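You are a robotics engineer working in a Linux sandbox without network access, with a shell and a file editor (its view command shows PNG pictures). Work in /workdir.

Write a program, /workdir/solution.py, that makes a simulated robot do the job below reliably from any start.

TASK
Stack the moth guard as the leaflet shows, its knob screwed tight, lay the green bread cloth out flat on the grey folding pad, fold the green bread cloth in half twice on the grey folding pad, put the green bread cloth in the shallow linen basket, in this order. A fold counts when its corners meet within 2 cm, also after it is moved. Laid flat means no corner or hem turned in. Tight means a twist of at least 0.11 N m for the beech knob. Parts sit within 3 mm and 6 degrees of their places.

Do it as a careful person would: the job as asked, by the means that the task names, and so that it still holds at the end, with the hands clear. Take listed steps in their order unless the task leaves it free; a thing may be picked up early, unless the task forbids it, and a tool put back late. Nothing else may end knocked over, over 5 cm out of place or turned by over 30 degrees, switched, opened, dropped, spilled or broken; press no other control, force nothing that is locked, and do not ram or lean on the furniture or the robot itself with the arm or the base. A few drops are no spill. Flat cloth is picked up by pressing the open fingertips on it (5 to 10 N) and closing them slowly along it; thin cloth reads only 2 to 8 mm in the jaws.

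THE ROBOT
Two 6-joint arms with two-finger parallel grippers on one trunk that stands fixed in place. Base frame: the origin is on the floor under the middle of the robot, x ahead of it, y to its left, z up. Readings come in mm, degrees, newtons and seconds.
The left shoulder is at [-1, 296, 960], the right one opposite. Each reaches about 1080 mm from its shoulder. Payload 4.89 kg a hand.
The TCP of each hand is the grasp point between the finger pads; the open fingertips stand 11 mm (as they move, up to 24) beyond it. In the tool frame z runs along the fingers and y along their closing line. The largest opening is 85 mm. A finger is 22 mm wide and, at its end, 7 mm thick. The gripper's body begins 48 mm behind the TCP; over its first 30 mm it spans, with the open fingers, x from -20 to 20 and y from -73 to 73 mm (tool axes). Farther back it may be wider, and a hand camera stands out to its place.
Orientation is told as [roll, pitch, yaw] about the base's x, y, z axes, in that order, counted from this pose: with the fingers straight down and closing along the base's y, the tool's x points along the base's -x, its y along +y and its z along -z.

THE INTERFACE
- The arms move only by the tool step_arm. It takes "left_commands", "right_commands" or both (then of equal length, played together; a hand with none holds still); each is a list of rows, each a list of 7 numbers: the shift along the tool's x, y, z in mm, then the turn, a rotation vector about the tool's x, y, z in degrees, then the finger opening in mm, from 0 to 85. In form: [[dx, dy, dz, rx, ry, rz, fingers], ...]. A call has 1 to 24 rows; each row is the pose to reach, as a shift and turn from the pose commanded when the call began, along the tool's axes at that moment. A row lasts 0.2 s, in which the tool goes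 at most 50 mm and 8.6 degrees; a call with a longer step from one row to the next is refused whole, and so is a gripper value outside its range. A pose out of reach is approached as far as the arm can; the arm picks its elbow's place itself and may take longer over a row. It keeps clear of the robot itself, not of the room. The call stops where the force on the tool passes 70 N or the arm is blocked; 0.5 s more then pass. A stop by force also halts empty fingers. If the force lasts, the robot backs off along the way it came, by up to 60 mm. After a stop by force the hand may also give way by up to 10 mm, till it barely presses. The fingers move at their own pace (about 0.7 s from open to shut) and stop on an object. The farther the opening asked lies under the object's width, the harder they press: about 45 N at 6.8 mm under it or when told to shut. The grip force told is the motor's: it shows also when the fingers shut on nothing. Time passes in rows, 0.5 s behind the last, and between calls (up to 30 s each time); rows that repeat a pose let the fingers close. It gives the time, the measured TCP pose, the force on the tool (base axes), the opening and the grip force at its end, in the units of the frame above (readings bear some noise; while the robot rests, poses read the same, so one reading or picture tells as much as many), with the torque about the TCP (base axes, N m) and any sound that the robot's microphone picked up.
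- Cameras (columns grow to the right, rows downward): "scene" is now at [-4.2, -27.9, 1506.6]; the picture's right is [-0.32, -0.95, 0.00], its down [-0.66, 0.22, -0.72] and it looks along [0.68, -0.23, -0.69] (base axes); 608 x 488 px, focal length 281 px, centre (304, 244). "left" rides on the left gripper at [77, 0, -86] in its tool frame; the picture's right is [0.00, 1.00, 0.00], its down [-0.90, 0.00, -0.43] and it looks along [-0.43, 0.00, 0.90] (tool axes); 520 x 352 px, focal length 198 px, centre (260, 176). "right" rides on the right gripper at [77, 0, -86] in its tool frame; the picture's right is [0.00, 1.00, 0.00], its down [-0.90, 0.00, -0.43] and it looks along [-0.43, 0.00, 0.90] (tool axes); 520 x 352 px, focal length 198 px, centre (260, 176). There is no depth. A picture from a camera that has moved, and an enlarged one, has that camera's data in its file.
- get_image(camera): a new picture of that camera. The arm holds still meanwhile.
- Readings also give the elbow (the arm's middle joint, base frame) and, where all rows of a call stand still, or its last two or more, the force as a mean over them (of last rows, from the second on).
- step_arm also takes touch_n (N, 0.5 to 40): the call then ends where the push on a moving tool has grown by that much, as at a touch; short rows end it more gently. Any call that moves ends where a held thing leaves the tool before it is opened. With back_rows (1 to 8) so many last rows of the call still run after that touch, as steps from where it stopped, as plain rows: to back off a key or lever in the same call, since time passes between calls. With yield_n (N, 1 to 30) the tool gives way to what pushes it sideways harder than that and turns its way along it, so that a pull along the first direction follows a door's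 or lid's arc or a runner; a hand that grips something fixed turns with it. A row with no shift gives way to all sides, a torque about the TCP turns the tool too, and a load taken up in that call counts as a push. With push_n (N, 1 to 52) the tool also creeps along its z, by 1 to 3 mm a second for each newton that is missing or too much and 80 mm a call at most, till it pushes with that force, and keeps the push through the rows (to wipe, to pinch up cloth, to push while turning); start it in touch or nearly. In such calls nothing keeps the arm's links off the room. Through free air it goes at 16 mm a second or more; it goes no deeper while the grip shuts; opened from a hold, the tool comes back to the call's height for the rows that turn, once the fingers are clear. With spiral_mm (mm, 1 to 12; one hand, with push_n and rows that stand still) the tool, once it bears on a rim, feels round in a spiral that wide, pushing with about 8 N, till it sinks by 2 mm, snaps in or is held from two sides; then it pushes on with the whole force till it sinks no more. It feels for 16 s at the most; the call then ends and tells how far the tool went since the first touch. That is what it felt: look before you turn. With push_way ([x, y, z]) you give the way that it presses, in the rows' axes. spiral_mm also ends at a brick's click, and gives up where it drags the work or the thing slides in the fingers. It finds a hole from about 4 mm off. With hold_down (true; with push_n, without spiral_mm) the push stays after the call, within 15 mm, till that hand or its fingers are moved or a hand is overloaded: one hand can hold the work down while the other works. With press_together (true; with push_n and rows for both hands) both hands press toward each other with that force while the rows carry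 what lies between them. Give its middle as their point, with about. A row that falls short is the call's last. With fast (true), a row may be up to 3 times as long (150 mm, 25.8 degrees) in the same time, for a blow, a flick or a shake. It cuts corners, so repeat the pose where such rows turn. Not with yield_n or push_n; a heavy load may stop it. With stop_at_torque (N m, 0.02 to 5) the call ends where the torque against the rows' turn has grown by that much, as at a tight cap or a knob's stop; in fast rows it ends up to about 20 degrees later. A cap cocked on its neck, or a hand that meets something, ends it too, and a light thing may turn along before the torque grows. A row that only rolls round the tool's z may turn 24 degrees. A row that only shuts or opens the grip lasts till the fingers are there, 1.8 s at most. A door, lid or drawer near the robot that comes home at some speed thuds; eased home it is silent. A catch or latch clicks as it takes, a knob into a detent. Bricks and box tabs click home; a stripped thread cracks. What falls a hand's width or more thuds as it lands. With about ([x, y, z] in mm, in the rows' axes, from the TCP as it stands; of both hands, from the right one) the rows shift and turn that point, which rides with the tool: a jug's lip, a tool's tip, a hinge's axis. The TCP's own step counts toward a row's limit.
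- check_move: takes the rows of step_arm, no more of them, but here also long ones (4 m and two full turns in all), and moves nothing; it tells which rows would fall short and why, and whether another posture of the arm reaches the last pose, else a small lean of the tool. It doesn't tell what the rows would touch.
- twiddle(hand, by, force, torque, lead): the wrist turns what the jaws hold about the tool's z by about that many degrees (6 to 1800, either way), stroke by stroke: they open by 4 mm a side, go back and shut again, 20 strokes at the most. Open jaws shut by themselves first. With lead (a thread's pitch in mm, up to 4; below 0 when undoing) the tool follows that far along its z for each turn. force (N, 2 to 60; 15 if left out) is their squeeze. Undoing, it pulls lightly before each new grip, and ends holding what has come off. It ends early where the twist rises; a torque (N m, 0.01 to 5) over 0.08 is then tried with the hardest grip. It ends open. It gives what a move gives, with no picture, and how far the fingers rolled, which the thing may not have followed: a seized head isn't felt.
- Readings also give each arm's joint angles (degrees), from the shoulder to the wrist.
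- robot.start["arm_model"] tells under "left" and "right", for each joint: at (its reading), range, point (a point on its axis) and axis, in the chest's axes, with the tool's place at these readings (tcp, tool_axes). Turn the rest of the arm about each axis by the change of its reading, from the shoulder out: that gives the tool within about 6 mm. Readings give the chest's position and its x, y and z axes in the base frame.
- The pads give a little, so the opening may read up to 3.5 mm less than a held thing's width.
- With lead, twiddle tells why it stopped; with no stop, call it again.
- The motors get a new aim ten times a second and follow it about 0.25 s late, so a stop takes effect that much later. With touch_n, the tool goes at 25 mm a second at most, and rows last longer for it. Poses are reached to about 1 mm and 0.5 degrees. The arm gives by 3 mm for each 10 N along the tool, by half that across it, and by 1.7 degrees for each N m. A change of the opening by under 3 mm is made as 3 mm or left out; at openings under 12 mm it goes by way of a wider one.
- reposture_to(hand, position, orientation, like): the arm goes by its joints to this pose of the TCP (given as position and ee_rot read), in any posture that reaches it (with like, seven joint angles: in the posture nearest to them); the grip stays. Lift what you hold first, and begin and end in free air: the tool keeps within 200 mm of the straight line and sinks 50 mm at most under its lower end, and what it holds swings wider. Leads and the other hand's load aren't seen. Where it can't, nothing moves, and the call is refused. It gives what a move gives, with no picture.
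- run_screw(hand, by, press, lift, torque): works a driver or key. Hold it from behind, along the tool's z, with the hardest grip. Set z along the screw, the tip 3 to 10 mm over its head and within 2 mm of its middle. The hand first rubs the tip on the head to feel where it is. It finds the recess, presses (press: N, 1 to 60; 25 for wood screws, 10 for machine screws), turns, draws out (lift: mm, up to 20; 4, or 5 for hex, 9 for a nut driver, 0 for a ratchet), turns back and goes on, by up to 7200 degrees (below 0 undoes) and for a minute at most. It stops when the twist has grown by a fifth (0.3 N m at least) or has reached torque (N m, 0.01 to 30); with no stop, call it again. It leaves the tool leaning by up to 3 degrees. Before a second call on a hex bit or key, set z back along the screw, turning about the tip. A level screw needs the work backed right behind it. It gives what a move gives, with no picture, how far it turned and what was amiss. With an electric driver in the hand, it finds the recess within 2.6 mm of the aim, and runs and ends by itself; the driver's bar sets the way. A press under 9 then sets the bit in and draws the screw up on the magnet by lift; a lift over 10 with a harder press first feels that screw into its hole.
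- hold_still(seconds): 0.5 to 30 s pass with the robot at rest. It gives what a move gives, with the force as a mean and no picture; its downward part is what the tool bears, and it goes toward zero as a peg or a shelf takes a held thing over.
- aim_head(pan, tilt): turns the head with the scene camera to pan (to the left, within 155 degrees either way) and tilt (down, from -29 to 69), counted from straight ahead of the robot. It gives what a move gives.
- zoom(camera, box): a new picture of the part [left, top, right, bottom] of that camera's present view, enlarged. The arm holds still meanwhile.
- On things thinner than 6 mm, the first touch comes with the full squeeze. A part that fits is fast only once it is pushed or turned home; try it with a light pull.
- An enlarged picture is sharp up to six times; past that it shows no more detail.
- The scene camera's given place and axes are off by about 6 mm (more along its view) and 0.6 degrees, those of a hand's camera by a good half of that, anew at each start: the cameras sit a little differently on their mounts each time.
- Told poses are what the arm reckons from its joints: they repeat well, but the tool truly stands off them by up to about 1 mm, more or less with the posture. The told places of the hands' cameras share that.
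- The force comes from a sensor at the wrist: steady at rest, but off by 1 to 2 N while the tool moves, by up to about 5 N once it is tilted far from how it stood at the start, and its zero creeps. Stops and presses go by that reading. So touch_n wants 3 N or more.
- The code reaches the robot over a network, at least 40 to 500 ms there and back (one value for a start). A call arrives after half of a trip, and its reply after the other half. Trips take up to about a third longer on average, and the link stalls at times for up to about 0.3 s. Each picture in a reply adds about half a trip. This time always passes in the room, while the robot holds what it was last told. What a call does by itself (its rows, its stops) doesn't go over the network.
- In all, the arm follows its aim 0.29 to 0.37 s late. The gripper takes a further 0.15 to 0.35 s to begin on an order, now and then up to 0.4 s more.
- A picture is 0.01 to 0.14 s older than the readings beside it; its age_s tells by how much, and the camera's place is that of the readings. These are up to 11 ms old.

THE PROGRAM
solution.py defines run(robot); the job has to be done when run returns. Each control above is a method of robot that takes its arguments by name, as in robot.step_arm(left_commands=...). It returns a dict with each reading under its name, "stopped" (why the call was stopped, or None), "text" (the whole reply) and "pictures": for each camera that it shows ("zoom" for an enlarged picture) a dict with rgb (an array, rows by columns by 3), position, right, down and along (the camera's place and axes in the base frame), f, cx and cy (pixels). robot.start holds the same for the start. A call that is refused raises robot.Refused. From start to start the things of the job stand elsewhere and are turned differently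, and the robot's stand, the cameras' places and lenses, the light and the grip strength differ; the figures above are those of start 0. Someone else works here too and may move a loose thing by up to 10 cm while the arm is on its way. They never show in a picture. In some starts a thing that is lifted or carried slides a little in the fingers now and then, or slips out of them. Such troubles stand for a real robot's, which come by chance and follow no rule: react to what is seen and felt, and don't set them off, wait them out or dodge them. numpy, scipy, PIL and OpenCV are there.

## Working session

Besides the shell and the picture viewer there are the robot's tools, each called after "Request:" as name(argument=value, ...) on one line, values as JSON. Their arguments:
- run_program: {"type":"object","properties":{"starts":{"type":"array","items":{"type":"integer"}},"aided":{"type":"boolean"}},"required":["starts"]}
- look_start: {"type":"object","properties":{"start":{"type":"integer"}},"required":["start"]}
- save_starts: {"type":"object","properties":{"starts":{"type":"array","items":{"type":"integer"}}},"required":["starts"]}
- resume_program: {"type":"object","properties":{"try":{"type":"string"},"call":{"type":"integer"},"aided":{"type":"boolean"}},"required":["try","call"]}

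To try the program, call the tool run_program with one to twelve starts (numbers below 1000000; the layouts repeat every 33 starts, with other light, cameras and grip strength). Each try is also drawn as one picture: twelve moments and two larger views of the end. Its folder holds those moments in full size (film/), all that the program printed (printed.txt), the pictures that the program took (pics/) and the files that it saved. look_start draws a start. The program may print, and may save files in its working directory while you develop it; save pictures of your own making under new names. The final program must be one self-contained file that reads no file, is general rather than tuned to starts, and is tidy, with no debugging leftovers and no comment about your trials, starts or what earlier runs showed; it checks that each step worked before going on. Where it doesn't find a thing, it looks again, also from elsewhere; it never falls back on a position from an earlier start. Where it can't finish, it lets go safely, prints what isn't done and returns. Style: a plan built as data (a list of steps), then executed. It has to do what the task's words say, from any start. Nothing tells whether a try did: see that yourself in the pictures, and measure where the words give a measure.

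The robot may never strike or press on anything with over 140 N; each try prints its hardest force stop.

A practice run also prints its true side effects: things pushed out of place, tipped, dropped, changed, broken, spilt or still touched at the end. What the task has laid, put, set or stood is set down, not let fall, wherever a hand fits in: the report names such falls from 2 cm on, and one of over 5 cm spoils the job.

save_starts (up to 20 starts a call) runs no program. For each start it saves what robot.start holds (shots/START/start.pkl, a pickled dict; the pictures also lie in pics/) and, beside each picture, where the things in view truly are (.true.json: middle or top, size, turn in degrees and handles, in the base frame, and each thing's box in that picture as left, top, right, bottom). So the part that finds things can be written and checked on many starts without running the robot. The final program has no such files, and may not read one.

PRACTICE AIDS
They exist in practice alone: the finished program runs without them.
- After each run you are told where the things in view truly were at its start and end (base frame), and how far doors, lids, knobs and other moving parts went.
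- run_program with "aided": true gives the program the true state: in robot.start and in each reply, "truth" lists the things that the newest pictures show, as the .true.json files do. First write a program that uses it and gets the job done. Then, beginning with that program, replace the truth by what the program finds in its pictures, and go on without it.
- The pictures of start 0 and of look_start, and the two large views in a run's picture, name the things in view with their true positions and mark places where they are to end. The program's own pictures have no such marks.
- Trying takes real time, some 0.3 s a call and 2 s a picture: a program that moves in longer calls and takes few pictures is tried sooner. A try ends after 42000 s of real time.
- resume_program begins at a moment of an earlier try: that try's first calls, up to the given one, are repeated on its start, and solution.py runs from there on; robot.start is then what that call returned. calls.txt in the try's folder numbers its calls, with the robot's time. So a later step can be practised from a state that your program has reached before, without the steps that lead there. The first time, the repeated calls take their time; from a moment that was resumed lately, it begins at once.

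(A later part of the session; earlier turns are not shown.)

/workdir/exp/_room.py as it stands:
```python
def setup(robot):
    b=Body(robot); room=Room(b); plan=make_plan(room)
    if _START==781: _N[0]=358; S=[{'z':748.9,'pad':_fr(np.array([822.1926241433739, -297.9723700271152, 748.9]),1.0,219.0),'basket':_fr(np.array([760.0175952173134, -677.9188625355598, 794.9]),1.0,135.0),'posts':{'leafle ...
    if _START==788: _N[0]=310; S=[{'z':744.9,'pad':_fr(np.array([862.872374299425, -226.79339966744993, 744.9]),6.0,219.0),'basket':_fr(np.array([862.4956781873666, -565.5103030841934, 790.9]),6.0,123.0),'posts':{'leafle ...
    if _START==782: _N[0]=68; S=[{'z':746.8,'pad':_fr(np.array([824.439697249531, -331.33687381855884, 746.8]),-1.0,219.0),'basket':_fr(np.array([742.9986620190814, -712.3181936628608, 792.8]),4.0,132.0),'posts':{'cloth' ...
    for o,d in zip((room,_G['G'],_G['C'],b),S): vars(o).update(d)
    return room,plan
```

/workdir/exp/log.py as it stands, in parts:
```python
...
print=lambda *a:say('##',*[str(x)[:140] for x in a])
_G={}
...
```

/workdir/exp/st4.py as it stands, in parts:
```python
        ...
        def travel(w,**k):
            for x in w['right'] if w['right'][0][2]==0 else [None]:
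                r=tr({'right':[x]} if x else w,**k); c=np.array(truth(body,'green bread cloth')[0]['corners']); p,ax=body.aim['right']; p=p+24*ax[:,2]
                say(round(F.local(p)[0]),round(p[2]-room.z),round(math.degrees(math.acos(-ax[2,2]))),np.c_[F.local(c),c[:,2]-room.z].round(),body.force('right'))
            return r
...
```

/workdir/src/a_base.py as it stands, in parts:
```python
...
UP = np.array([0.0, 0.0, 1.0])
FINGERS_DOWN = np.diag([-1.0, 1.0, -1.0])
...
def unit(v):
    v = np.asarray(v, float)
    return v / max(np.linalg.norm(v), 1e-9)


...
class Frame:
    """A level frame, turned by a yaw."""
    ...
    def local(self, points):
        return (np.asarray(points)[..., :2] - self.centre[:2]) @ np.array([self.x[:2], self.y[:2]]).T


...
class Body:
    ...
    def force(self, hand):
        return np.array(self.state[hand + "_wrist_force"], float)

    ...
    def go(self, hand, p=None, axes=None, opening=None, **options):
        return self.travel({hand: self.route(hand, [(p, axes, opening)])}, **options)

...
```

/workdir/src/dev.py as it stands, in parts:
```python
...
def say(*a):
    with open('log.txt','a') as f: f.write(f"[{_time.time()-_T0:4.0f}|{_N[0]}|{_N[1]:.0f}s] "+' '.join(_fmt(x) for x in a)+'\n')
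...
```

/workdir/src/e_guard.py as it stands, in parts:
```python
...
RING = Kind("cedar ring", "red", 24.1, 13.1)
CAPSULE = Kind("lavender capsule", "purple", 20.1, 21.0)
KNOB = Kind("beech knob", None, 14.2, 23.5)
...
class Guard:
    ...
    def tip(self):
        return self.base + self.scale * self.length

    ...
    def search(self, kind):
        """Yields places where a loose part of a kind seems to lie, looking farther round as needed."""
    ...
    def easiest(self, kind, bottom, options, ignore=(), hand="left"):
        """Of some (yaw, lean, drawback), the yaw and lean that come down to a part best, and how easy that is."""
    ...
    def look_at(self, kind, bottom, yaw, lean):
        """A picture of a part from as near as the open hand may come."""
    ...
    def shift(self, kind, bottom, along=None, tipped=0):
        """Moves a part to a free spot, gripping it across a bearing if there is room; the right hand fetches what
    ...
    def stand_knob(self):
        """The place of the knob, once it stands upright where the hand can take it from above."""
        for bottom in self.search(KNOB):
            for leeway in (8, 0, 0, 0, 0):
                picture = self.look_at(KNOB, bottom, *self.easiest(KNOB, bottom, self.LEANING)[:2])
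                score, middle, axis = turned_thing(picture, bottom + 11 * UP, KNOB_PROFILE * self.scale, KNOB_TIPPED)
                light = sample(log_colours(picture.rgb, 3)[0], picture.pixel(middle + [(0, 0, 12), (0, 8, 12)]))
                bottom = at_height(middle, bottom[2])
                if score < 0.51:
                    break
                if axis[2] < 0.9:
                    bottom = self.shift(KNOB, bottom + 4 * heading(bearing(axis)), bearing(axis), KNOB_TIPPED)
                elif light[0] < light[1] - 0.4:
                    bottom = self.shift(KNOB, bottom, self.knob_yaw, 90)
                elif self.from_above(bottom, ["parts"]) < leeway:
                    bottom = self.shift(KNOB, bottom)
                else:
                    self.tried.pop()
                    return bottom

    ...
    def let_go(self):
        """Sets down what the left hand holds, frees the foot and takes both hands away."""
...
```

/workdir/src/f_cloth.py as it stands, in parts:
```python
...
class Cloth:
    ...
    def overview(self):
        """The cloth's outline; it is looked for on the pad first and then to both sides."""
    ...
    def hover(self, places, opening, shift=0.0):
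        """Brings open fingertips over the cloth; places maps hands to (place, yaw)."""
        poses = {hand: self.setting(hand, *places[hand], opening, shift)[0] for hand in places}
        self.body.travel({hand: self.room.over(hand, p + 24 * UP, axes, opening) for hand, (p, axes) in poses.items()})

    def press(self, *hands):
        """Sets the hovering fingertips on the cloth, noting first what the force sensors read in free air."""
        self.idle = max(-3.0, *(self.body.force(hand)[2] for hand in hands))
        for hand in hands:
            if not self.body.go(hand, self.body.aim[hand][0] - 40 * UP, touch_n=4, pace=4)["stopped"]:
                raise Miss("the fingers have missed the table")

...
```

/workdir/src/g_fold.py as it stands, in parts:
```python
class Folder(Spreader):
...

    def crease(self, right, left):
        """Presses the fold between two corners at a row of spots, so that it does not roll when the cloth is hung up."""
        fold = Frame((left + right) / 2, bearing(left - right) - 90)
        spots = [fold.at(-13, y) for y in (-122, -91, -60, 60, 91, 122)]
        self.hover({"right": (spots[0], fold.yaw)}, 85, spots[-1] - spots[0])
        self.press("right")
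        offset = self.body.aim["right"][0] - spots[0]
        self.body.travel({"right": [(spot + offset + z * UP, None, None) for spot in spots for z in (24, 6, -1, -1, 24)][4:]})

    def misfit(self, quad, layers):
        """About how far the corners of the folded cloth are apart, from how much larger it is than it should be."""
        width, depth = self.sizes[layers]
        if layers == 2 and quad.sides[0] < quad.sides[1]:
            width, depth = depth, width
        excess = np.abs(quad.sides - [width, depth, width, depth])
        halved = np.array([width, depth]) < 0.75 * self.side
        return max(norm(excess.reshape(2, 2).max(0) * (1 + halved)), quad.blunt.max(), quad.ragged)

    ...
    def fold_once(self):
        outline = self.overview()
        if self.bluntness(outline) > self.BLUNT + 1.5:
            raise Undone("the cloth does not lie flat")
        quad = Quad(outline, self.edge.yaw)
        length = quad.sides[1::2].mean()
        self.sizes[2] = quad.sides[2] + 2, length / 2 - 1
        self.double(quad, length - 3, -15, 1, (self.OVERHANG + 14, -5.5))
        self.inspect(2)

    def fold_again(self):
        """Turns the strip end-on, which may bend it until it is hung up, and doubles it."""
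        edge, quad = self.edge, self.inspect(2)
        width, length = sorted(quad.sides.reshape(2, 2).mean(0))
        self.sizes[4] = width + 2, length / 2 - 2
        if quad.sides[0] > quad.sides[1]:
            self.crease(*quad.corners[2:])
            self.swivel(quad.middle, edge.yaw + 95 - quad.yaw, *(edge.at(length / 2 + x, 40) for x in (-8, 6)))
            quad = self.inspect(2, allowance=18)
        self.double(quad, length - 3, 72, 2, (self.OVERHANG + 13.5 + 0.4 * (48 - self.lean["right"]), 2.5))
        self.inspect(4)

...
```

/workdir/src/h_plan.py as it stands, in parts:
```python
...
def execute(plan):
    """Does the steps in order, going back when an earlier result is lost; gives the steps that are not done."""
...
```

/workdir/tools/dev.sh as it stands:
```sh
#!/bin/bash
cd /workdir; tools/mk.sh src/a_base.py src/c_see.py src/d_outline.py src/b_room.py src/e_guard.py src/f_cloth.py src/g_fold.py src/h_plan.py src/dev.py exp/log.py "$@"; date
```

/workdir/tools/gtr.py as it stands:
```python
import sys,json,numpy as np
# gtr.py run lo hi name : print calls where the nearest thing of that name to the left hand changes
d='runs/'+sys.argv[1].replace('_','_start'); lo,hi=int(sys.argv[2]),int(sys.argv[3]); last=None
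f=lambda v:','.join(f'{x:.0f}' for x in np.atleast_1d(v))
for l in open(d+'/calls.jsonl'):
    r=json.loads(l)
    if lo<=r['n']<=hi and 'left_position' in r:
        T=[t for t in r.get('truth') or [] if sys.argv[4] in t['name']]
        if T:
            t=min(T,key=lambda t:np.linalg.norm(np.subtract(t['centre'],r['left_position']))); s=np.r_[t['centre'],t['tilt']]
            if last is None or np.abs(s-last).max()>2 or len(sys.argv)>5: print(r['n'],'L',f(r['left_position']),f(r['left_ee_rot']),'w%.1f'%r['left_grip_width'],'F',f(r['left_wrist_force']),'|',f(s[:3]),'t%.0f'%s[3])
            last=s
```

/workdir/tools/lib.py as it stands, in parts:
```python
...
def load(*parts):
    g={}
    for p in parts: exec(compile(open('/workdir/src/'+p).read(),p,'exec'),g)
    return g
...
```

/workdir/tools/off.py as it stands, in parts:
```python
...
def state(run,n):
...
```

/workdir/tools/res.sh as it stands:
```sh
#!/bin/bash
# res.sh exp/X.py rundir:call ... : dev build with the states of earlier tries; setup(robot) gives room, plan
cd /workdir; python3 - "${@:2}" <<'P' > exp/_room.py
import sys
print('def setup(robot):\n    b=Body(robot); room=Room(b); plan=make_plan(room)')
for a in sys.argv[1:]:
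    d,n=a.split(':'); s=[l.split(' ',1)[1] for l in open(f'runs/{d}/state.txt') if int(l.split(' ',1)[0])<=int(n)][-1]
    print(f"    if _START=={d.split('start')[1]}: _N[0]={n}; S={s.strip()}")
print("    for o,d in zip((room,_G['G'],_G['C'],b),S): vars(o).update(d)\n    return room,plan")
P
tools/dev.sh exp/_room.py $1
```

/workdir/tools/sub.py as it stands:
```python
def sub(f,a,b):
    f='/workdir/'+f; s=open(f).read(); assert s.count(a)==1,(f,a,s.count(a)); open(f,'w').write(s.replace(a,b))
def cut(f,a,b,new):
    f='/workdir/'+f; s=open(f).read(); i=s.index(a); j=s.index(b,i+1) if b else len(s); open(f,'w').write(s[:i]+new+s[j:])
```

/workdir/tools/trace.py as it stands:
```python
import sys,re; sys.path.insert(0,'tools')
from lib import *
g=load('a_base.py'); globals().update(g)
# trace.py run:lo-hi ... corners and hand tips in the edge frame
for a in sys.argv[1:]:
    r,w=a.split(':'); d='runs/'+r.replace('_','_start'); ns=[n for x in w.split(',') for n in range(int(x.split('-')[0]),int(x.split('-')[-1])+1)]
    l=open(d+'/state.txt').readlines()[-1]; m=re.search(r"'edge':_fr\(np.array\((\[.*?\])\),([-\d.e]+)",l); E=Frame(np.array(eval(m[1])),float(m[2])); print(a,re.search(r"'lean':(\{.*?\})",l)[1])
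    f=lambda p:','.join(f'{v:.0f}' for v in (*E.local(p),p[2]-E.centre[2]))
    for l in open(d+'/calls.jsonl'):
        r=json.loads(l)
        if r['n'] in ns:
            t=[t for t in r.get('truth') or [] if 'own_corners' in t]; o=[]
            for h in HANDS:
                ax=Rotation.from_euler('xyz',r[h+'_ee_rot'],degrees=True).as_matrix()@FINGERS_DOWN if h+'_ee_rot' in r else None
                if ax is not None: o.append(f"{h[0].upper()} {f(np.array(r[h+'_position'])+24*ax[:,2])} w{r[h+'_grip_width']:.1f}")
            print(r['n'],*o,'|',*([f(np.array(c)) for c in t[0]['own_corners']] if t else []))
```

View /workdir/view/a.png

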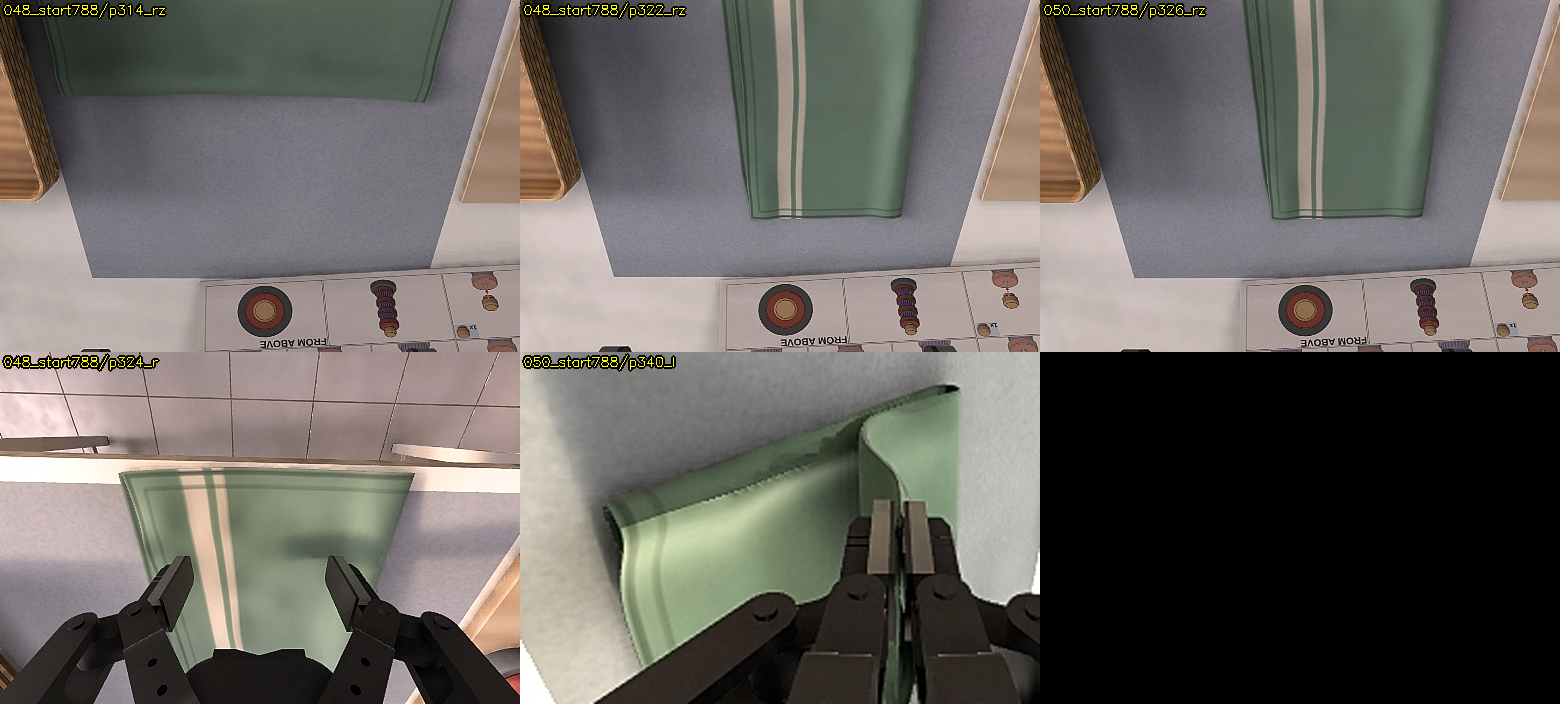

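```bash
cd /workdir && cat > tools/trail2.py <<'E'
import sys,re; sys.path.insert(0,'tools')
from lib import *
g=load('a_base.py'); globals().update(g)
f=lambda v:','.join(f'{x:.0f}' for x in np.atleast_1d(v))
out=[]
for d in sorted(sum((glob.glob(f'runs/{a}_*') for a in sys.argv[1:]),[])):
    l=open(d+'/state.txt').readlines()[-1]; m=re.search(r"'edge':_fr\(np.array\((\[.*?\])\),([-\d.e]+)",l)
    if not m: continue
    E=Frame(np.array(eval(m[1])),float(m[2])); lean=eval(re.search(r"'lean':(\{.*?\})",l)[1])
    R={r['n']:r for r in map(json.loads,open(d+'/calls.jsonl'))}
    def C(n):
        c=np.array([t for t in R[n]['truth'] if 'own_corners' in t][0]['own_corners']); return np.c_[E.local(c),c[:,2]-E.centre[2]]
    def H(n,h):
        ax=Rotation.from_euler('xyz',R[n][h+'_ee_rot'],degrees=True).as_matrix()@FINGERS_DOWN; p=np.array(R[n][h+'_position'])+24*ax[:,2]; return np.r_[E.local(p),p[2]-E.centre[2]]
    n0=None
    for l in open(d+'/log.txt'):
        if '.clamp' in l: n0=int(l.split('|')[1]) if ',' in l else None
        if 'FOLD 4' in l and n0 and 15<int(l.split('|')[1])-n0<20:
            n=int(l.split('|')[1]); a,b,h,c=C(n0-3),C(n0+2),C(n0+3),C(n0+5)
            far=np.argsort(a[:,0])[2:]; far=far[np.argsort(a[far,2]+C(n0-4)[far,2])]; near=[[j for j in ((i+1)%4,(i-1)%4) if j not in far][0] for i in far]
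            D=lambda x,p:x[p[1]]-x[p[0]]
            out.append((D(c,far)[1]-D(c,far)[0],f"{d[5:8]}_{d[-3:]}:{n} l{lean['right']} held {f(D(a,near)[:2])}>{f(D(b,near))} y{f(b[near,1]-H(n0+2,'right')[1])} span{H(n0+2,'left')[1]-b[near,1].mean():.0f} | trail {f(D(a,far)[:2])} hang {f(D(h,far))} at {f((h[far].mean(0)-H(n0+3,'right'))[:2])} > {f(D(c,far)[:2])}")); n0=None
for o in sorted(out): print(o[1])
E
python3 tools/trail2.py 040 041 042 048 050
```

```text
050_788:351 l48 held -2,3>-3,3,4 y-14,-10 span168 | trail -3,-1 hang 17,-11,12 at 5,-10 > 15,-18
040_684:457 l48 held -2,-6>-1,-2,2 y-7,-9 span172 | trail -1,10 hang 20,-11,13 at -2,-4 > 17,-16
048_781:395 l48 held -1,6>-4,7,4 y-13,-6 span167 | trail -5,4 hang 18,-8,13 at -22,-9 > 17,-15
048_788:347 l48 held -1,3>-2,4,4 y-13,-9 span168 | trail -4,0 hang 15,-10,12 at -0,-12 > 14,-18
040_665:710 l48 held -5,-5>-2,-1,3 y1,-0 span163 | trail -2,6 hang -2,-3,18 at 3,-30 > 20,-9
048_774:663 l48 held 0,0>0,1,1 y-13,-12 span168 | trail 2,8 hang 15,-9,10 at 4,-15 > 14,-15
041_693:601 l39 held -1,-3>-1,-2,3 y-7,-9 span167 | trail 0,0 hang 21,-6,9 at 18,-20 > 13,-15
040_677:668 l39 held -3,1>0,-2,1 y-2,-4 span175 | trail 1,0 hang 7,-11,5 at 10,-15 > 9,-13
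041_702:522 l45 held 2,11>-2,8,3 y-8,-0 span170 | trail 0,-1 hang 2,-2,8 at 7,-21 > 12,-9
041_700:539 l48 held -10,-4>-2,3,2 y-6,-3 span166 | trail 0,10 hang 8,-0,8 at 8,-18 > 12,-8
040_684:798 l48 held 0,5>1,3,1 y-9,-7 span172 | trail 3,7 hang -2,-6,9 at 7,-23 > 8,-12
042_741:319 l48 held 2,-5>-0,-4,2 y-3,-7 span176 | trail -3,1 hang 19,-7,9 at 13,-19 > 11,-7
048_761:409 l36 held -13,-6>-1,-0,4 y-15,-16 span175 | trail 6,15 hang 6,-3,6 at -3,-31 > 9,-8
042_740:507 l48 held -5,-2>-3,-0,4 y-7,-7 span168 | trail 3,6 hang 13,-5,6 at 15,-22 > 8,-8
048_791:496 l48 held 0,1>-1,4,2 y-10,-6 span167 | trail 5,12 hang 21,-4,4 at 9,-29 > 8,-8
048_760:395 l42 held 0,-4>0,-4,1 y-10,-14 span167 | trail 1,8 hang 2,-4,7 at 5,-6 > 8,-7
042_744:437 l42 held 0,-2>-1,-2,2 y-7,-9 span169 | trail -5,9 hang 17,0,10 at 11,-14 > 9,-5
040_662:439 l32 held 2,-1>0,-1,2 y-5,-6 span168 | trail 2,2 hang 9,-4,4 at 3,-15 > 6,-8
041_706:414 l48 held -4,-11>-1,-12,1 y1,-11 span175 | trail 1,-0 hang 1,-4,8 at 5,-14 > 9,-5
041_713:473 l32 held 5,-2>1,-3,-1 y-3,-5 span171 | trail 4,4 hang 3,5,3 at -16,-19 > 6,-6
042_734:468 l48 held 3,-1>-20,7,19 y-8,-1 span164 | trail 6,12 hang 1,-1,1 at 9,-39 > 6,-6
042_728:826 l36 held -11,-14>-10,-29,16 y23,-7 span169 | trail 3,3 hang 2,2,3 at -11,0 > 7,-4
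048_769:553 l48 held 6,-10>2,-7,-1 y-9,-16 span178 | trail 3,4 hang 11,-1,0 at 1,-3 > 2,-3
048_768:615 l45 held 2,2>2,1,-1 y-10,-9 span168 | trail -0,7 hang 1,7,5 at 5,-16 > 5,0
041_713:663 l32 held 6,-4>3,-7,-2 y-2,-8 span174 | trail 5,4 hang 2,1,4 at -2,-14 > 1,-3
041_697:476 l48 held -5,-4>-2,-1,2 y-8,-9 span169 | trail 1,12 hang 14,7,5 at 4,-12 > 5,1
040_664:442 l45 held 4,-8>3,-8,-1 y-3,-11 span170 | trail 4,10 hang 9,7,0 at -2,-5 > 4,-0
048_788:681 l48 held 11,-11>7,-15,-5 y-1,-16 span174 | trail 6,2 hang 0,1,-5 at 10,-8 > -0,-4
041_717:419 l48 held -7,8>-5,8,3 y-10,-3 span174 | trail -11,-7 hang 4,-5,7 at 9,-6 > -3,-6
041_705:387 l48 held 3,-1>2,-3,0 y-9,-12 span170 | trail 4,7 hang 2,4,-1 at 11,-23 > 2,-0
042_747:477 l48 held 7,-13>4,-14,-3 y-1,-15 span179 | trail 4,6 hang 2,6,-1 at 4,-9 > 2,-0
042_729:397 l48 held 8,-4>5,-4,-3 y-6,-10 span175 | trail 4,8 hang 17,4,-2 at 7,-10 > 1,-1
048_786:443 l48 held -6,4>-4,5,2 y-16,-10 span166 | trail -5,-9 hang -2,-10,4 at 10,-16 > -0,-2
040_672:392 l48 held 5,-3>3,-4,-1 y-3,-7 span174 | trail 3,6 hang 5,7,1 at 0,-10 > 2,1
041_718:414 l48 held 5,2>4,-0,-2 y-6,-6 span169 | trail 4,7 hang 1,11,2 at -3,-10 > 3,2
040_691:416 l48 held 3,-0>3,-1,-1 y-7,-9 span165 | trail 4,6 hang 3,11,-2 at 2,-22 > 1,-0
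040_671:475 l48 held 9,-7>6,-7,-4 y-3,-11 span177 | trail 6,6 hang 4,7,-1 at -1,7 > -0,-1
048_787:493 l48 held 6,-12>4,-12,-3 y-3,-16 span177 | trail 1,9 hang 4,16,3 at -3,-12 > 3,3
042_742:381 l48 held -2,-8>2,-7,-1 y-2,-9 span178 | trail 8,10 hang 18,4,-6 at 4,-7 > -2,-2
041_710:550 l42 held 6,-10>4,-15,-3 y3,-12 span169 | trail 7,11 hang 5,15,1 at -1,-10 > 2,2
042_736:498 l48 held 3,-2>6,-4,-5 y-7,-11 span170 | trail 6,9 hang 23,6,-4 at 14,-10 > 0,1
040_677:946 l39 held 3,-7>1,-7,0 y2,-5 span177 | trail 5,6 hang 6,5,0 at 3,-6 > -1,-0
042_727:397 l42 held 5,-8>4,-9,-5 y-2,-11 span176 | trail 8,7 hang 4,7,-5 at 3,-7 > -1,-0
042_732:395 l48 held -1,1>-2,1,1 y-7,-6 span164 | trail -3,-8 hang -4,-3,0 at 11,-30 > -1,0
040_660:400 l36 held 10,-6>4,-7,-4 y-0,-7 span175 | trail 3,7 hang 0,8,-2 at 2,-7 > -0,2
042_745:470 l45 held -2,-8>0,-2,1 y-6,-8 span171 | trail 4,10 hang 1,6,-2 at 12,-10 > -0,2
042_741:865 l48 held -9,-8>-15,-17,15 y16,-1 span159 | trail 5,19 hang 6,12,3 at 3,-16 > 3,6
```

```bash
cd /workdir; grep "left the tool" runs/048_start786/log.txt | cut -c1-90; python3 tools/trace.py 048_786:394,397,400,401 048_787:444,447,450,451 048_788:632,635,638,639 048_781:346,349,352,353; python3 - <<'E'
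import re,numpy as np
L=[];R=[]
for l in open('/tmp/fs.txt'):
    if '| l l' in l:
        p=l.split('|')
        v=[[float(x) for x in re.findall(r'-?\d+',q)] for q in p[1:]]
        if max(abs(v[0][-1]),abs(v[1][-1]),abs(v[0][-2]),abs(v[1][-2]))<16: L.append(v[0]); R.append(v[1])
for n,A in (('L',L),('R',R)):
    A=np.array(A); print(n,len(A),'lean o o2 in hb ht Ex Ey',A.mean(0).round(1),A.std(0).round(1),'last12',A[-12:].mean(0).round(1))
A=np.c_[np.array(L)[:,-2:],np.array(R)[:,-2:],np.array(L)[:,3]-np.array(R)[:,3]]; print(np.corrcoef(A.T).round(2))
E
```

```text
[ 121|48|94s] STOP step_arm stopped in row 6 (left hand): the held thing left the tool; th
[ 121|48|94s] ## Could not stack part 2, a lavender capsule: stopped in row 6 (left hand):
[ 295|119|245s] STOP step_arm stopped in row 7 (left hand): the held thing left the tool; 
[ 295|119|245s] ## Could not stack part 4, a lavender capsule: stopped in row 7 (left hand
[ 497|193|392s] STOP step_arm stopped in row 6 (left hand): the held thing left the tool; 
[ 497|193|392s] ## Could not stack part 7, a cedar ring: stopped in row 6 (left hand): the
048_786:394,397,400,401 {'left':48,'right':48}
394 L 110,155,73 w1.8 R 110,-184,73 w2.1 | 100,172,81 99,-199,83 43,-198,6 50,166,3
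397 L 90,149,58 w1.8 R 84,-190,59 w2.1 | 79,166,67 73,-204,69 41,-199,6 50,166,3
400 L 77,149,11 w1.8 R 68,-190,11 w2.1 | 67,166,20 57,-205,22 42,-198,6 34,161,3
401 L 20,148,71 w30.1 R 12,-191,71 w30.1 | 32,155,2 53,-204,3 43,-199,4 34,161,2
048_787:444,447,450,451 {'left':48,'right':48}
444 L 110,154,72 w2.1 R 111,-184,72 w2.1 | 50,-204,2 53,160,12 101,169,79 102,-199,81
447 L 94,142,57 w2.1 R 90,-197,58 w2.1 | 48,-208,2 53,156,12 85,157,64 81,-210,67
450 L 81,138,11 w2.1 R 75,-200,11 w2.1 | 48,-208,2 45,155,10 72,154,18 66,-214,20
451 L 25,138,70 w30.0 R 18,-200,71 w30.0 | 49,-208,2 40,154,5 29,147,2 59,-209,2
048_788:632,635,638,639 {'left':48,'right':48}
632 L 111,157,72 w1.6 R 110,-186,72 w1.6 | 58,162,13 55,-199,2 101,-201,80 103,168,79
635 L 96,147,58 w1.6 R 96,-196,58 w1.6 | 58,162,13 55,-199,2 86,-211,66 88,158,65
638 L 82,148,10 w1.6 R 81,-194,11 w1.6 | 52,163,7 60,-200,2 72,-209,19 74,159,18
639 L 25,148,70 w29.6 R 25,-195,70 w29.6 | 53,163,10 59,-200,1 62,-206,1 43,154,1
048_781:346,349,352,353 {'left':48,'right':48}
346 L 109,155,72 w1.9 R 111,-184,73 w1.9 | 99,-193,84 25,-196,5 24,169,1 102,174,79
349 L 64,154,58 w1.9 R 64,-185,59 w1.9 | 53,-195,70 24,-196,4 24,169,1 56,172,65
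352 L 49,154,11 w1.9 R 50,-185,11 w1.9 | 39,-194,22 26,-196,6 29,169,1 41,173,18
353 L -7,154,70 w30.1 R -6,-185,71 w30.1 | 28,-192,2 25,-196,1 29,169,1 34,172,1
L 52 lean o o2 in hb ht Ex Ey [47.7 14.3 16.8 11.9 22.6 25.8 -2.3 -4.4] [2.2 1.6 3.1 3.6 6.2 7.7 4.8 3.2] last12 [48.  13.9 11.9 16.5 25.2 26.5 -0.4 -3. ]
R 52 lean o o2 in hb ht Ex Ey [44.5 13.2 17.4  9.5 25.1 19.3  6.  -3.5] [5.  1.6 2.6 2.6 2.1 2.8 3.8 3.1] last12 [46.2 12.8 14.4 12.5 24.9 18.5  7.  -2.9]
[[ 1.    0.49 -0.13  0.2   0.07]
 [ 0.49  1.   -0.24  0.61  0.5 ]
 [-0.13 -0.24  1.   -0.42  0.03]
 [ 0.2   0.61 -0.42  1.    0.49]
 [ 0.07  0.5   0.03  0.49  1.  ]]
```

```bash
cd /workdir && python3 - <<'E'
import json
for l in open('runs/050_start788/calls.jsonl'):
    r=json.loads(l)
    if 315<=r['n']<=320: print(r['n'],r['right_position'],r['right_ee_rot'],r['right_wrist_force'],r['right_moment'])
E
grep trail /tmp/fs.txt | tail -24 | awk '{print $1,$2,$5,"top",$7,$11,$NF}' | paste - - 
```

```text
315 [859.8, -365.9, 784.6] [0.2, -40.3, 5.2] [-1.4, -1.2, 1.1] [0.1, -0.04, 0.09]
316 [859.9, -366.3, 761.8] [0.1, -40.2, 5.3] [-1.5, -1.2, 2.5] [0.09, -0.02, 0.12]
317 [842.5, -184.3, 785.7] [0.1, -40.1, 5.2] [-0.7, -1.9, 0.7] [0.18, -0.01, 0.17]
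318 [836.5, -122.6, 785.4] [0.2, -40.2, 5.2] [-1.2, -1.4, 1.1] [0.12, -0.02, 0.1]
319 [770.1, -249.5, 779.4] [-0.1, 0.2, 6.0] [0.5, -1.0, 0.6] [0.12, 0.08, 0.02]
320 [770.3, -249.2, 758.1] [-0.1, 0.1, 6.0] [0.3, -1.3, 1.5] [0.2, 0.11, 0.02]
727:397 l42 8,7>0,0 top 6,-5 5,3 9	728:826 l36 3,3>6,-5 top -15,-29 10,10 34
729:397 l48 4,8>2,-0 top 7,-3 6,1 10	732:395 l48 3,8>1,1 top 4,-1 -3,2 7
734:468 l48 6,12>6,-6 top 1,-1 -5,7 16	736:498 l48 6,9>0,1 top 8,-3 3,5 9
740:507 l48 3,6>8,-8 top -1,1 -1,1 12	741:319 l48 -3,1>12,-8 top 2,-2 -4,-6 15
741:865 l48 5,19>2,4 top -11,-16 8,9 24	742:381 l48 8,10>-1,-1 top 5,-5 0,2 11
744:437 l42 -5,9>9,-5 top -1,1 0,-0 11	745:470 l45 4,10>-0,2 top 4,-4 3,0 9
747:477 l48 4,6>2,-0 top -7,15 -2,3 16	760:395 l42 1,8>8,-8 top 2,-2 2,0 11
761:409 l36 6,15>9,-8 top -1,-2 -8,-8 14	768:615 l45 -0,7>5,-1 top 3,1 4,3 9
769:553 l48 3,4>1,-2 top 5,-7 4,-1 13	774:663 l48 2,8>14,-14 top -1,2 -1,-4 20
781:395 l48 -5,4>16,-16 top -3,6 -3,-4 23	786:443 l48 -5,-9>-0,-1 top 6,-4 2,7 11
787:493 l48 1,9>3,3 top -6,9 4,-2 12	788:347 l48 -4,0>15,-19 top -3,3 7,-5 24
788:681 l48 6,2>-0,-4 top -9,10 4,3 15	791:496 l48 5,12>9,-6 top 1,3 0,2 11
```

```bash
cd /workdir && cat > /tmp/e.py <<'E'
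import sys; sys.path.insert(0,'tools')
from sub import *
f='src/g_fold.py'
cut(f,'    def crease(','    def misfit(','')
sub(f,'            self.crease(*quad.corners[2:])\n','')
sub(f,'(self.OVERHANG + 14, -5.5)','(self.OVERHANG + 13, -9)')
sub(f,'(self.OVERHANG + 13.5 + 0.4 * (48 - self.lean["right"]), 2.5)','(self.OVERHANG + 11.5 + 0.4 * (48 - self.lean["right"]), 1)')
f='src/e_guard.py'
sub(f,'bottom = self.shift(KNOB, bottom, self.knob_yaw, 90)','bottom = self.shift(KNOB, bottom, yaw, 90)')
sub(f,'''                picture = self.look_at(KNOB, bottom, *self.easiest(KNOB, bottom, self.LEANING)[:2])
''','''                yaw, lean, _ = self.easiest(KNOB, bottom, self.LEANING)
                picture = self.look_at(KNOB, bottom, yaw, lean)
''')
E
python3 /tmp/e.py; cat > exp/cr.py <<'E'
def _run(robot):
    room,plan=setup(robot); C=_G['C']; G=_G['G']; body=room.body
    if _START==782:
        G.stacked=[RING,CAPSULE]; G.let_go()
        return say('LEFT',len(execute([plan[4]._replace(tries=2)])))
    db=C.double
    def double(quad,*a):
        way=unit(quad.corners[0]-quad.corners[3]); spots=[quad.corners[3]+d*way-14*C.edge.y for d in range(14,200,26)]
        C.hover({'right':(spots[0],C.edge.yaw)},0); C.press('right'); say(body.state['right_ee_rot'],C.edge.local(C.tip('right')))
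        off=body.aim['right'][0]-spots[0]
        for s in spots:
            body.travel({'right':[(s+off+z*UP,None,None) for z in (24,8,-3,-3)]}); say(body.force('right')[2])
            body.go('right',s+off+24*UP)
        body.go('right',opening=85); C.overview()
        db(quad,*a)
    C.double=double
    try: C.fold_again()
    except Miss as m: say(m)
E
tools/res.sh exp/cr.py 048_start781:358 048_start788:310 048_start782:68
```

```text
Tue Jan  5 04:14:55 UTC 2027
```

Request:
resume_program(try="048_start788", call=310, aided=true)

```text
start 788: the program ran to its end; ended at 827 s after 63 calls; force stops 0; side effects: none; picture: runs/051_start788/film.png
truly, at the start (base frame, mm): moth guard foot middle [792.0, 44.0, 825.0], turned -84.0 degrees; cedar ring middle [659.0, 182.0, 760.0], turned -84.0 degrees; lavender capsule middle [820.0, 165.0, 764.0], turned 117.0 degrees; cedar ring middle [668.0, 100.0, 760.0], turned -84.0 degrees; lavender capsule middle [894.0, 206.0, 764.0], turned -84.0 degrees; cedar ring middle [740.0, 117.0, 760.0], turned -165.0 degrees; lavender capsule middle [897.0, 152.0, 764.0], turned -175.0 degrees; cedar ring middle [675.0, -11.0, 760.0], turned 148.0 degrees; beech knob middle [884.0, 17.0, 765.0], turned 89.0 degrees; green bread cloth middle [772.0, -219.0, 766.0], its own corners [[886.0, -175.0, 746.0], [828.0, -288.0, 746.0], [671.0, -237.0, 746.0], [761.0, -64.0, 748.0]], 26% lying open; grey folding pad top [865.0, -227.0, 745.0], turned -84.0 degrees; basket top [868.0, -567.0, 750.0], turned -84.0 degrees; moth guard board middle [785.0, 112.0, 749.0], turned -84.0 degrees
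truly, at the end (base frame, mm): moth guard foot middle [792.0, 45.0, 825.0], turned -84.0 degrees; cedar ring middle [792.0, 45.0, 810.0], turned -99.0 degrees; lavender capsule middle [791.0, 45.0, 793.0], turned 103.0 degrees; cedar ring middle [792.0, 46.0, 845.0], turned -91.0 degrees; lavender capsule middle [792.0, 46.0, 828.0], turned -91.0 degrees; cedar ring middle [792.0, 45.0, 776.0], turned -169.0 degrees; lavender capsule middle [792.0, 45.0, 862.0], turned 161.0 degrees; cedar ring middle [793.0, 46.0, 879.0], turned 169.0 degrees; beech knob middle [792.0, 45.0, 898.0], turned 22.0 degrees; green bread cloth middle [760.0, -166.0, 750.0], its own corners [[688.0, -263.0, 748.0], [685.0, -260.0, 750.0], [686.0, -265.0, 746.0], [669.0, -248.0, 747.0]], 27% lying open; grey folding pad top [865.0, -227.0, 745.0], turned -84.0 degrees; basket top [868.0, -567.0, 750.0], turned -84.0 degrees; moth guard leaflet middle [1152.0, -59.0, 877.0], turned -80.0 degrees
```

Request:
resume_program(try="048_start782", call=68, aided=true)

```text
start 782: the program ran to its end; ended at 164 s after 4 calls; force stops 0; side effects: none; picture: runs/052_start782/film.png
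truly, at the start (base frame, mm): moth guard foot middle [787.0, -51.0, 835.0], turned -91.0 degrees; cedar ring middle [649.0, 129.0, 764.0], turned -147.0 degrees; lavender capsule middle [833.0, 95.0, 768.0], turned -91.0 degrees; cedar ring middle [669.0, 18.0, 764.0], turned -91.0 degrees; lavender capsule middle [911.0, 93.0, 768.0], turned -91.0 degrees; cedar ring middle [760.0, 26.0, 764.0], turned -107.0 degrees; lavender capsule middle [927.0, 16.0, 768.0], turned -107.0 degrees; cedar ring middle [663.0, -62.0, 764.0], turned 144.0 degrees; beech knob middle [871.0, -74.0, 769.0], turned 7.0 degrees; green bread cloth middle [788.0, -318.0, 772.0], its own corners [[888.0, -304.0, 753.0], [820.0, -395.0, 748.0], [710.0, -376.0, 756.0], [817.0, -232.0, 762.0]], 22% lying open; basket top [746.0, -716.0, 752.0], turned -85.0 degrees; shallow linen basket middle [746.0, -716.0, 769.0], turned -85.0 degrees; moth guard board middle [789.0, 15.0, 752.0], turned -91.0 degrees
truly, at the end (base frame, mm): moth guard foot middle [787.0, -51.0, 835.0], turned -91.0 degrees; cedar ring middle [649.0, 129.0, 764.0], turned -147.0 degrees; lavender capsule middle [788.0, -51.0, 800.0], turned -107.0 degrees; cedar ring middle [669.0, 18.0, 764.0], turned -91.0 degrees; lavender capsule middle [911.0, 93.0, 768.0], turned -91.0 degrees; cedar ring middle [787.0, -51.0, 781.0], turned -101.0 degrees; lavender capsule middle [927.0, 16.0, 768.0], turned -107.0 degrees; cedar ring middle [663.0, -62.0, 764.0], turned 144.0 degrees; beech knob middle [861.0, 23.0, 769.0], turned 150.0 degrees; green bread cloth middle [788.0, -318.0, 772.0], its own corners [[888.0, -304.0, 753.0], [820.0, -395.0, 748.0], [710.0, -376.0, 756.0], [817.0, -232.0, 762.0]], 22% lying open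; basket top [746.0, -716.0, 752.0], turned -85.0 degrees; moth guard board middle [789.0, 15.0, 752.0], turned -91.0 degrees; moth guard leaflet middle [1082.0, -222.0, 880.0], turned -85.0 degrees
```

```bash
cd /workdir; cut -c16-150 runs/051_start788/log.txt | grep -v SWEEP | tr '\n' ';'; echo;  cut -c1-150 runs/052_start782/log.txt; python3 tools/gtr.py 052_782 69 160 knob | cut -c1-100
```

```text
 FOLD 2 est 7 [367,182,365,182] sk6 bl3 rg7;    true [2,2] [[55,170],[57,171],[53,-193],[54,-195]]; swivel 96; FOLD 2 est 5 [181,362,183,362] sk10 bl4 rg5;    true [3,4] [[10,-49],[8,-47],[369,-35],[373,-35]]; [0.3,-32,5.3] [359.7,126.3]; 6.20; 4.40; 4.30; 4.50; 5.00; 4.30; 5.80; 4.70; .corner 1 [2,5] []; .corner -1 [1,4] [[3,1],[1,3]]; .clamp [2.4,2.8]; .corner 1 [0,-1] []; .corner -1 [5,-1] [[1,0],[-14,19]]; .corner 1 [1,-0] []; .corner -1 [0,0] [[0,0],[-14,19]]; FOLD 4 est 23 [186,192,186,186] sk7 bl15 rg10;    true 24 [[6,-5],[3,-1],[3,-6],[-12,12]]; the corners of the cloth do not meet;
[  15|69|164s] STOP step_arm stopped in row 6 (left hand): the held thing left the tool; the commanded pose is now the measured one
[  15|69|164s] CRASH ion.py", line 1105, in set_down
    room.hop(hand, p + 22 * UP, axes)
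    ~~~~~~~~^^^^^^^^^^^^^^^^^^^^^^^^^
  File "solution.py", line 801, in hop
    return self.body.travel({hand: self.over(hand, p, axes, opening, height)}, **options)
           ~~~~~~~~~~~~~~~~^^^^^^^^^^^^^^^^^^^^^^^^^^^^^^^^^^^^^^^^^^^^^^^^^^^^^^^^^^^^^^
  File "solution.py", line 299, in travel
    reply = self.play({h: r[first:first + chunk] for h, r in rows.items()}, **options)
  File "solution.py", line 274, in play
    raise (Slip if "left the tool" in reply["stopped"] else Miss)(reply["stopped"])
<run_path>.Slip: stopped in row 6 (left hand): the held thing left the tool; the commanded pose is now the measured one

69 L 831,95,970 0,-15,-23 w0.0 F -0,-1,0 | 860,26,772 t9
```

```bash
cd /workdir; head -3 runs/049_start782/calls.txt; sed -n '84,90p' runs/049_start782/calls.txt; wc -l runs/049_start782/calls.txt; tools/res.sh exp/cr.py 049_start782:86
```

```text
1 3.0 s step_arm
2 5.1 s step_arm
3 5.6 s get_image
84 202.8 s step_arm
85 207.7 s step_arm
86 211.4 s step_arm
87 213.5 s step_arm
88 217.4 s step_arm
89 220.9 s step_arm
90 227.0 s step_arm
152 runs/049_start782/calls.txt
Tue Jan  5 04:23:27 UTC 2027
```

Request:
resume_program(try="049_start782", call=89, aided=true)

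```text
start 782: the program ran to its end; ended at 298 s after 28 calls; force stops 1, the hardest at 95 N; side effects: none; picture: runs/053_start782/film.png
truly, at the start (base frame, mm): moth guard foot middle [787.0, -51.0, 835.0], turned -91.0 degrees; cedar ring middle [649.0, 129.0, 764.0], turned -147.0 degrees; lavender capsule middle [833.0, 95.0, 768.0], turned -91.0 degrees; cedar ring middle [669.0, 18.0, 764.0], turned -91.0 degrees; lavender capsule middle [911.0, 93.0, 768.0], turned -91.0 degrees; cedar ring middle [760.0, 26.0, 764.0], turned -107.0 degrees; lavender capsule middle [927.0, 16.0, 768.0], turned -107.0 degrees; cedar ring middle [663.0, -62.0, 764.0], turned 144.0 degrees; beech knob middle [871.0, -74.0, 769.0], turned 7.0 degrees; green bread cloth middle [788.0, -318.0, 772.0], its own corners [[888.0, -304.0, 753.0], [820.0, -395.0, 748.0], [710.0, -376.0, 756.0], [817.0, -232.0, 762.0]], 22% lying open; basket top [746.0, -716.0, 752.0], turned -85.0 degrees; shallow linen basket middle [746.0, -716.0, 769.0], turned -85.0 degrees; moth guard board middle [789.0, 15.0, 752.0], turned -91.0 degrees
truly, at the end (base frame, mm): moth guard foot middle [864.0, -152.0, 772.0], turned -161.0 degrees; cedar ring middle [649.0, 129.0, 764.0], turned -147.0 degrees; cedar ring middle [669.0, 18.0, 764.0], turned -91.0 degrees; cedar ring middle [663.0, -63.0, 764.0], turned 144.0 degrees; beech knob middle [759.0, 29.0, 769.0], turned -56.0 degrees; green bread cloth middle [788.0, -318.0, 772.0], its own corners [[888.0, -304.0, 753.0], [820.0, -395.0, 748.0], [710.0, -376.0, 756.0], [817.0, -232.0, 762.0]], 22% lying open; basket top [746.0, -716.0, 752.0], turned -85.0 degrees; moth guard board middle [789.0, 15.0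, 752.0], turned -91.0 degrees; moth guard leaflet middle [1082.0, -222.0, 880.0], turned -85.0 degrees; clothes peg board middle [890.0, 43.0, 432.0], turned -91.0 degrees
```

```bash
cd /workdir; cut -c1-150 runs/053_start782/log.txt; python3 tools/gtr.py 053_782 69 160 knob | cut -c1-100; python3 tools/trace.py 048_774:393-400
```

```text
[ 103|89|230s] .scan [[0,0]] [916.2,19.1] r0.70 r0.69 r0.68 r0.66 s0.81 k0.87 k0.56 k0.53 k0.50 k0.50 k0.37
[ 107|91|235s] knobfit 0.84 1.00
[ 119|96|248s] .grasp 1.72 0.03
[ 149|99|260s] shift knob 220 90
[ 156|101|266s] knobfit 0.66 0.31
[ 185|106|280s] .grasp 10.70 0.03
[ 206|109|291s] shift knob -122.00 72
[ 212|111|297s] knobfit 0.85 1.00
[ 212|111|297s] LEFT 0
87 L 440,480,1076 0,0,0 w85.2 F 0,0,0 | 802,181,761 t180
97 L 763,31,804 0,-45,-119 w31.2 F -2,0,1 | 757,20,797 t90
98 L 763,31,780 0,-45,-119 w31.2 F -2,0,3 | 756,20,773 t90
107 L 760,32,805 -0,-42,-90 w31.2 F -2,-1,2 | 759,23,793 t18
108 L 760,33,784 -0,-42,-90 w31.2 F -2,-1,4 | 760,24,772 t18
109 L 760,33,784 -0,-42,-90 w47.7 F -2,-1,3 | 759,29,769 t0
048_774:393-400 {'left':48,'right':48}
393 L -163,792,309 w85.3 R 66,34,-11 w85.3 | 18,-59,5 9,-55,1 369,-45,1 377,-29,3
394 L -164,792,309 w85.3 R 45,68,-11 w85.6 | -5,-22,7 -10,-19,-8 342,-38,1 351,-22,3
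395 L -163,792,309 w85.3 R 44,69,27 w85.3 | -9,-23,2 -4,-15,-16 342,-37,1 351,-22,3
396 L -31,260,127 w69.9 R 22,44,87 w70.5 | -9,-23,2 -4,-15,-16 342,-37,1 351,-22,3
397 L 28,150,-9 w69.9 R 26,19,-11 w70.5 | -9,-23,2 -4,-15,-16 342,-37,1 351,-22,3
398 L 0,150,4 w1.9 R 2,9,5 w8.4 | -10,-28,12 -20,-16,8 341,-35,1 349,-20,3
399 L 1,150,154 w1.9 R 2,9,155 w2.4 | -4,-25,163 -13,-17,168 266,-32,1 275,-18,3
400 L 145,93,459 w1.9 R 144,-52,462 w2.4 | 153,-84,472 145,-78,480 167,-79,114 182,-56,109
```

```bash
cd /workdir && python3 - <<'E'
import json
for l in open('runs/053_start782/calls.jsonl'):
    r=json.loads(l)
    f=[(t['centre'],t.get('tilt')) for t in r.get('truth') or [] if 'foot' in t['name']]
    if r['n']<91 or (r['stopped'] and 'asked' not in r['stopped']): print(r['n'],r['stopped'],f)
E
grep -v -E "step_arm$|zoom$|image$" runs/053_start782/calls.txt | cut -c1-140 | tail -8
```

```text
87 None [([864.0, -152.0, 772.0], 106)]
88 None [([864.0, -152.0, 772.0], 106)]
89 None [([864.0, -152.0, 772.0], 106)]
90 None [([864.0, -152.0, 772.0], 106)]
```

```bash
cd /workdir; python3 - <<'E'
import json,glob
for d in sorted(glob.glob('runs/048_*'))[:12]:
    R=[json.loads(l) for l in open(d+'/calls.jsonl')]
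    o=[]
    for i,r in enumerate(R):
        if r['name']=='twiddle':
            for q in R[i-2:i+2]:
                T={t['name']:t for t in q.get('truth') or []}
                k,f=T.get('beech knob',{}),T.get('moth guard foot',{})
                o.append(f"M{q['left_moment'][2]:.2f}/{q['right_moment'][2]:.2f} k{k.get('turn',k.get('yaw'))} f{f.get('turn',f.get('yaw'))}")
            o.append(str({a:b for a,b in r.items() if 'roll' in a or a=='heard'}))
    print(d[-3:],*o)
print(k)
print({r.get('heard') for d in glob.glob('runs/04[28]_*') for r in map(json.loads,open(d+'/calls.jsonl'))})
E
```

```text
760 M0.02/-0.05 k-43.0 f-96.0 M-0.06/0.09 k84.0 f-96.0 M0.00/0.05 k44.0 f-96.0 M-0.01/0.05 k44.0 f-96.0 {'fingers rolled': 24.0}
761 M0.02/0.04 k147.0 f-97.0 M-0.08/0.12 k-85.0 f-97.0 M0.01/0.04 k-112.0 f-98.0 M0.01/0.04 k-112.0 f-98.0 {'fingers rolled': 18.0}
768 M0.02/0.15 k118.0 f-89.0 M-0.01/0.22 k53.0 f-89.0 M0.02/0.08 k20.0 f-89.0 M0.02/0.11 k20.0 f-89.0 {'fingers rolled': 30.0}
769 M-0.05/0.09 k66.0 f-12.0 M-0.09/0.22 k43.0 f-12.0 M-0.01/0.04 k39.0 f-12.0 M-0.02/0.02 k39.0 f-12.0 {'fingers rolled': 0.0}
774 M0.02/-0.12 k-151.0 f118.0 M-0.07/-0.12 k-60.0 f119.0 M0.00/-0.21 k-77.0 f118.0 M0.03/-0.24 k-77.0 f118.0 {'fingers rolled': 16.0}
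781 M0.02/0.20 k-131.0 f55.0 M-0.08/0.26 k171.0 f55.0 M0.00/0.20 k146.0 f55.0 M0.00/0.20 k146.0 f55.0 {'fingers rolled': 8.0}
782
785 M0.01/-0.12 k-166.0 f-92.0 M-0.12/0.04 k-18.0 f-92.0 M-0.02/-0.10 k-30.0 f-92.0 M-0.02/-0.10 k-30.0 f-92.0 {'fingers rolled': 1.0}
786 M-0.02/-0.14 k-159.0 f-87.0 M-0.13/-0.07 k30.0 f-86.0 M-0.03/-0.14 k22.0 f-88.0 M-0.04/-0.13 k22.0 f-88.0 {'fingers rolled': 0.0}
787 M0.00/-0.04 k-134.0 f-5.0 M-0.09/0.01 k-81.0 f-4.0 M0.00/-0.08 k-94.0 f-4.0 M-0.01/-0.10 k-94.0 f-4.0 {'fingers rolled': 6.0}
788 M0.01/0.09 k-14.0 f-84.0 M-0.18/0.22 k46.0 f-84.0 M-0.01/0.00 k22.0 f-84.0 M-0.02/0.00 k22.0 f-84.0 {'fingers rolled': 19.0}
791 M0.00/0.11 k137.0 f-88.0 M-0.23/0.39 k-148.0 f-87.0 M-0.01/0.14 k-156.0 f-89.0 M-0.01/0.13 k-156.0 f-89.0 {'fingers rolled': 31.0}
{'name': 'beech knob', 'centre': [759.0, -26.0, 902.0], 'size': [32.0, 32.0, 27.0], 'yaw': -156.0, 'tilt': 0, 'foot_top_z': [888.0, 916.0]}
{None, 'thud'}
```

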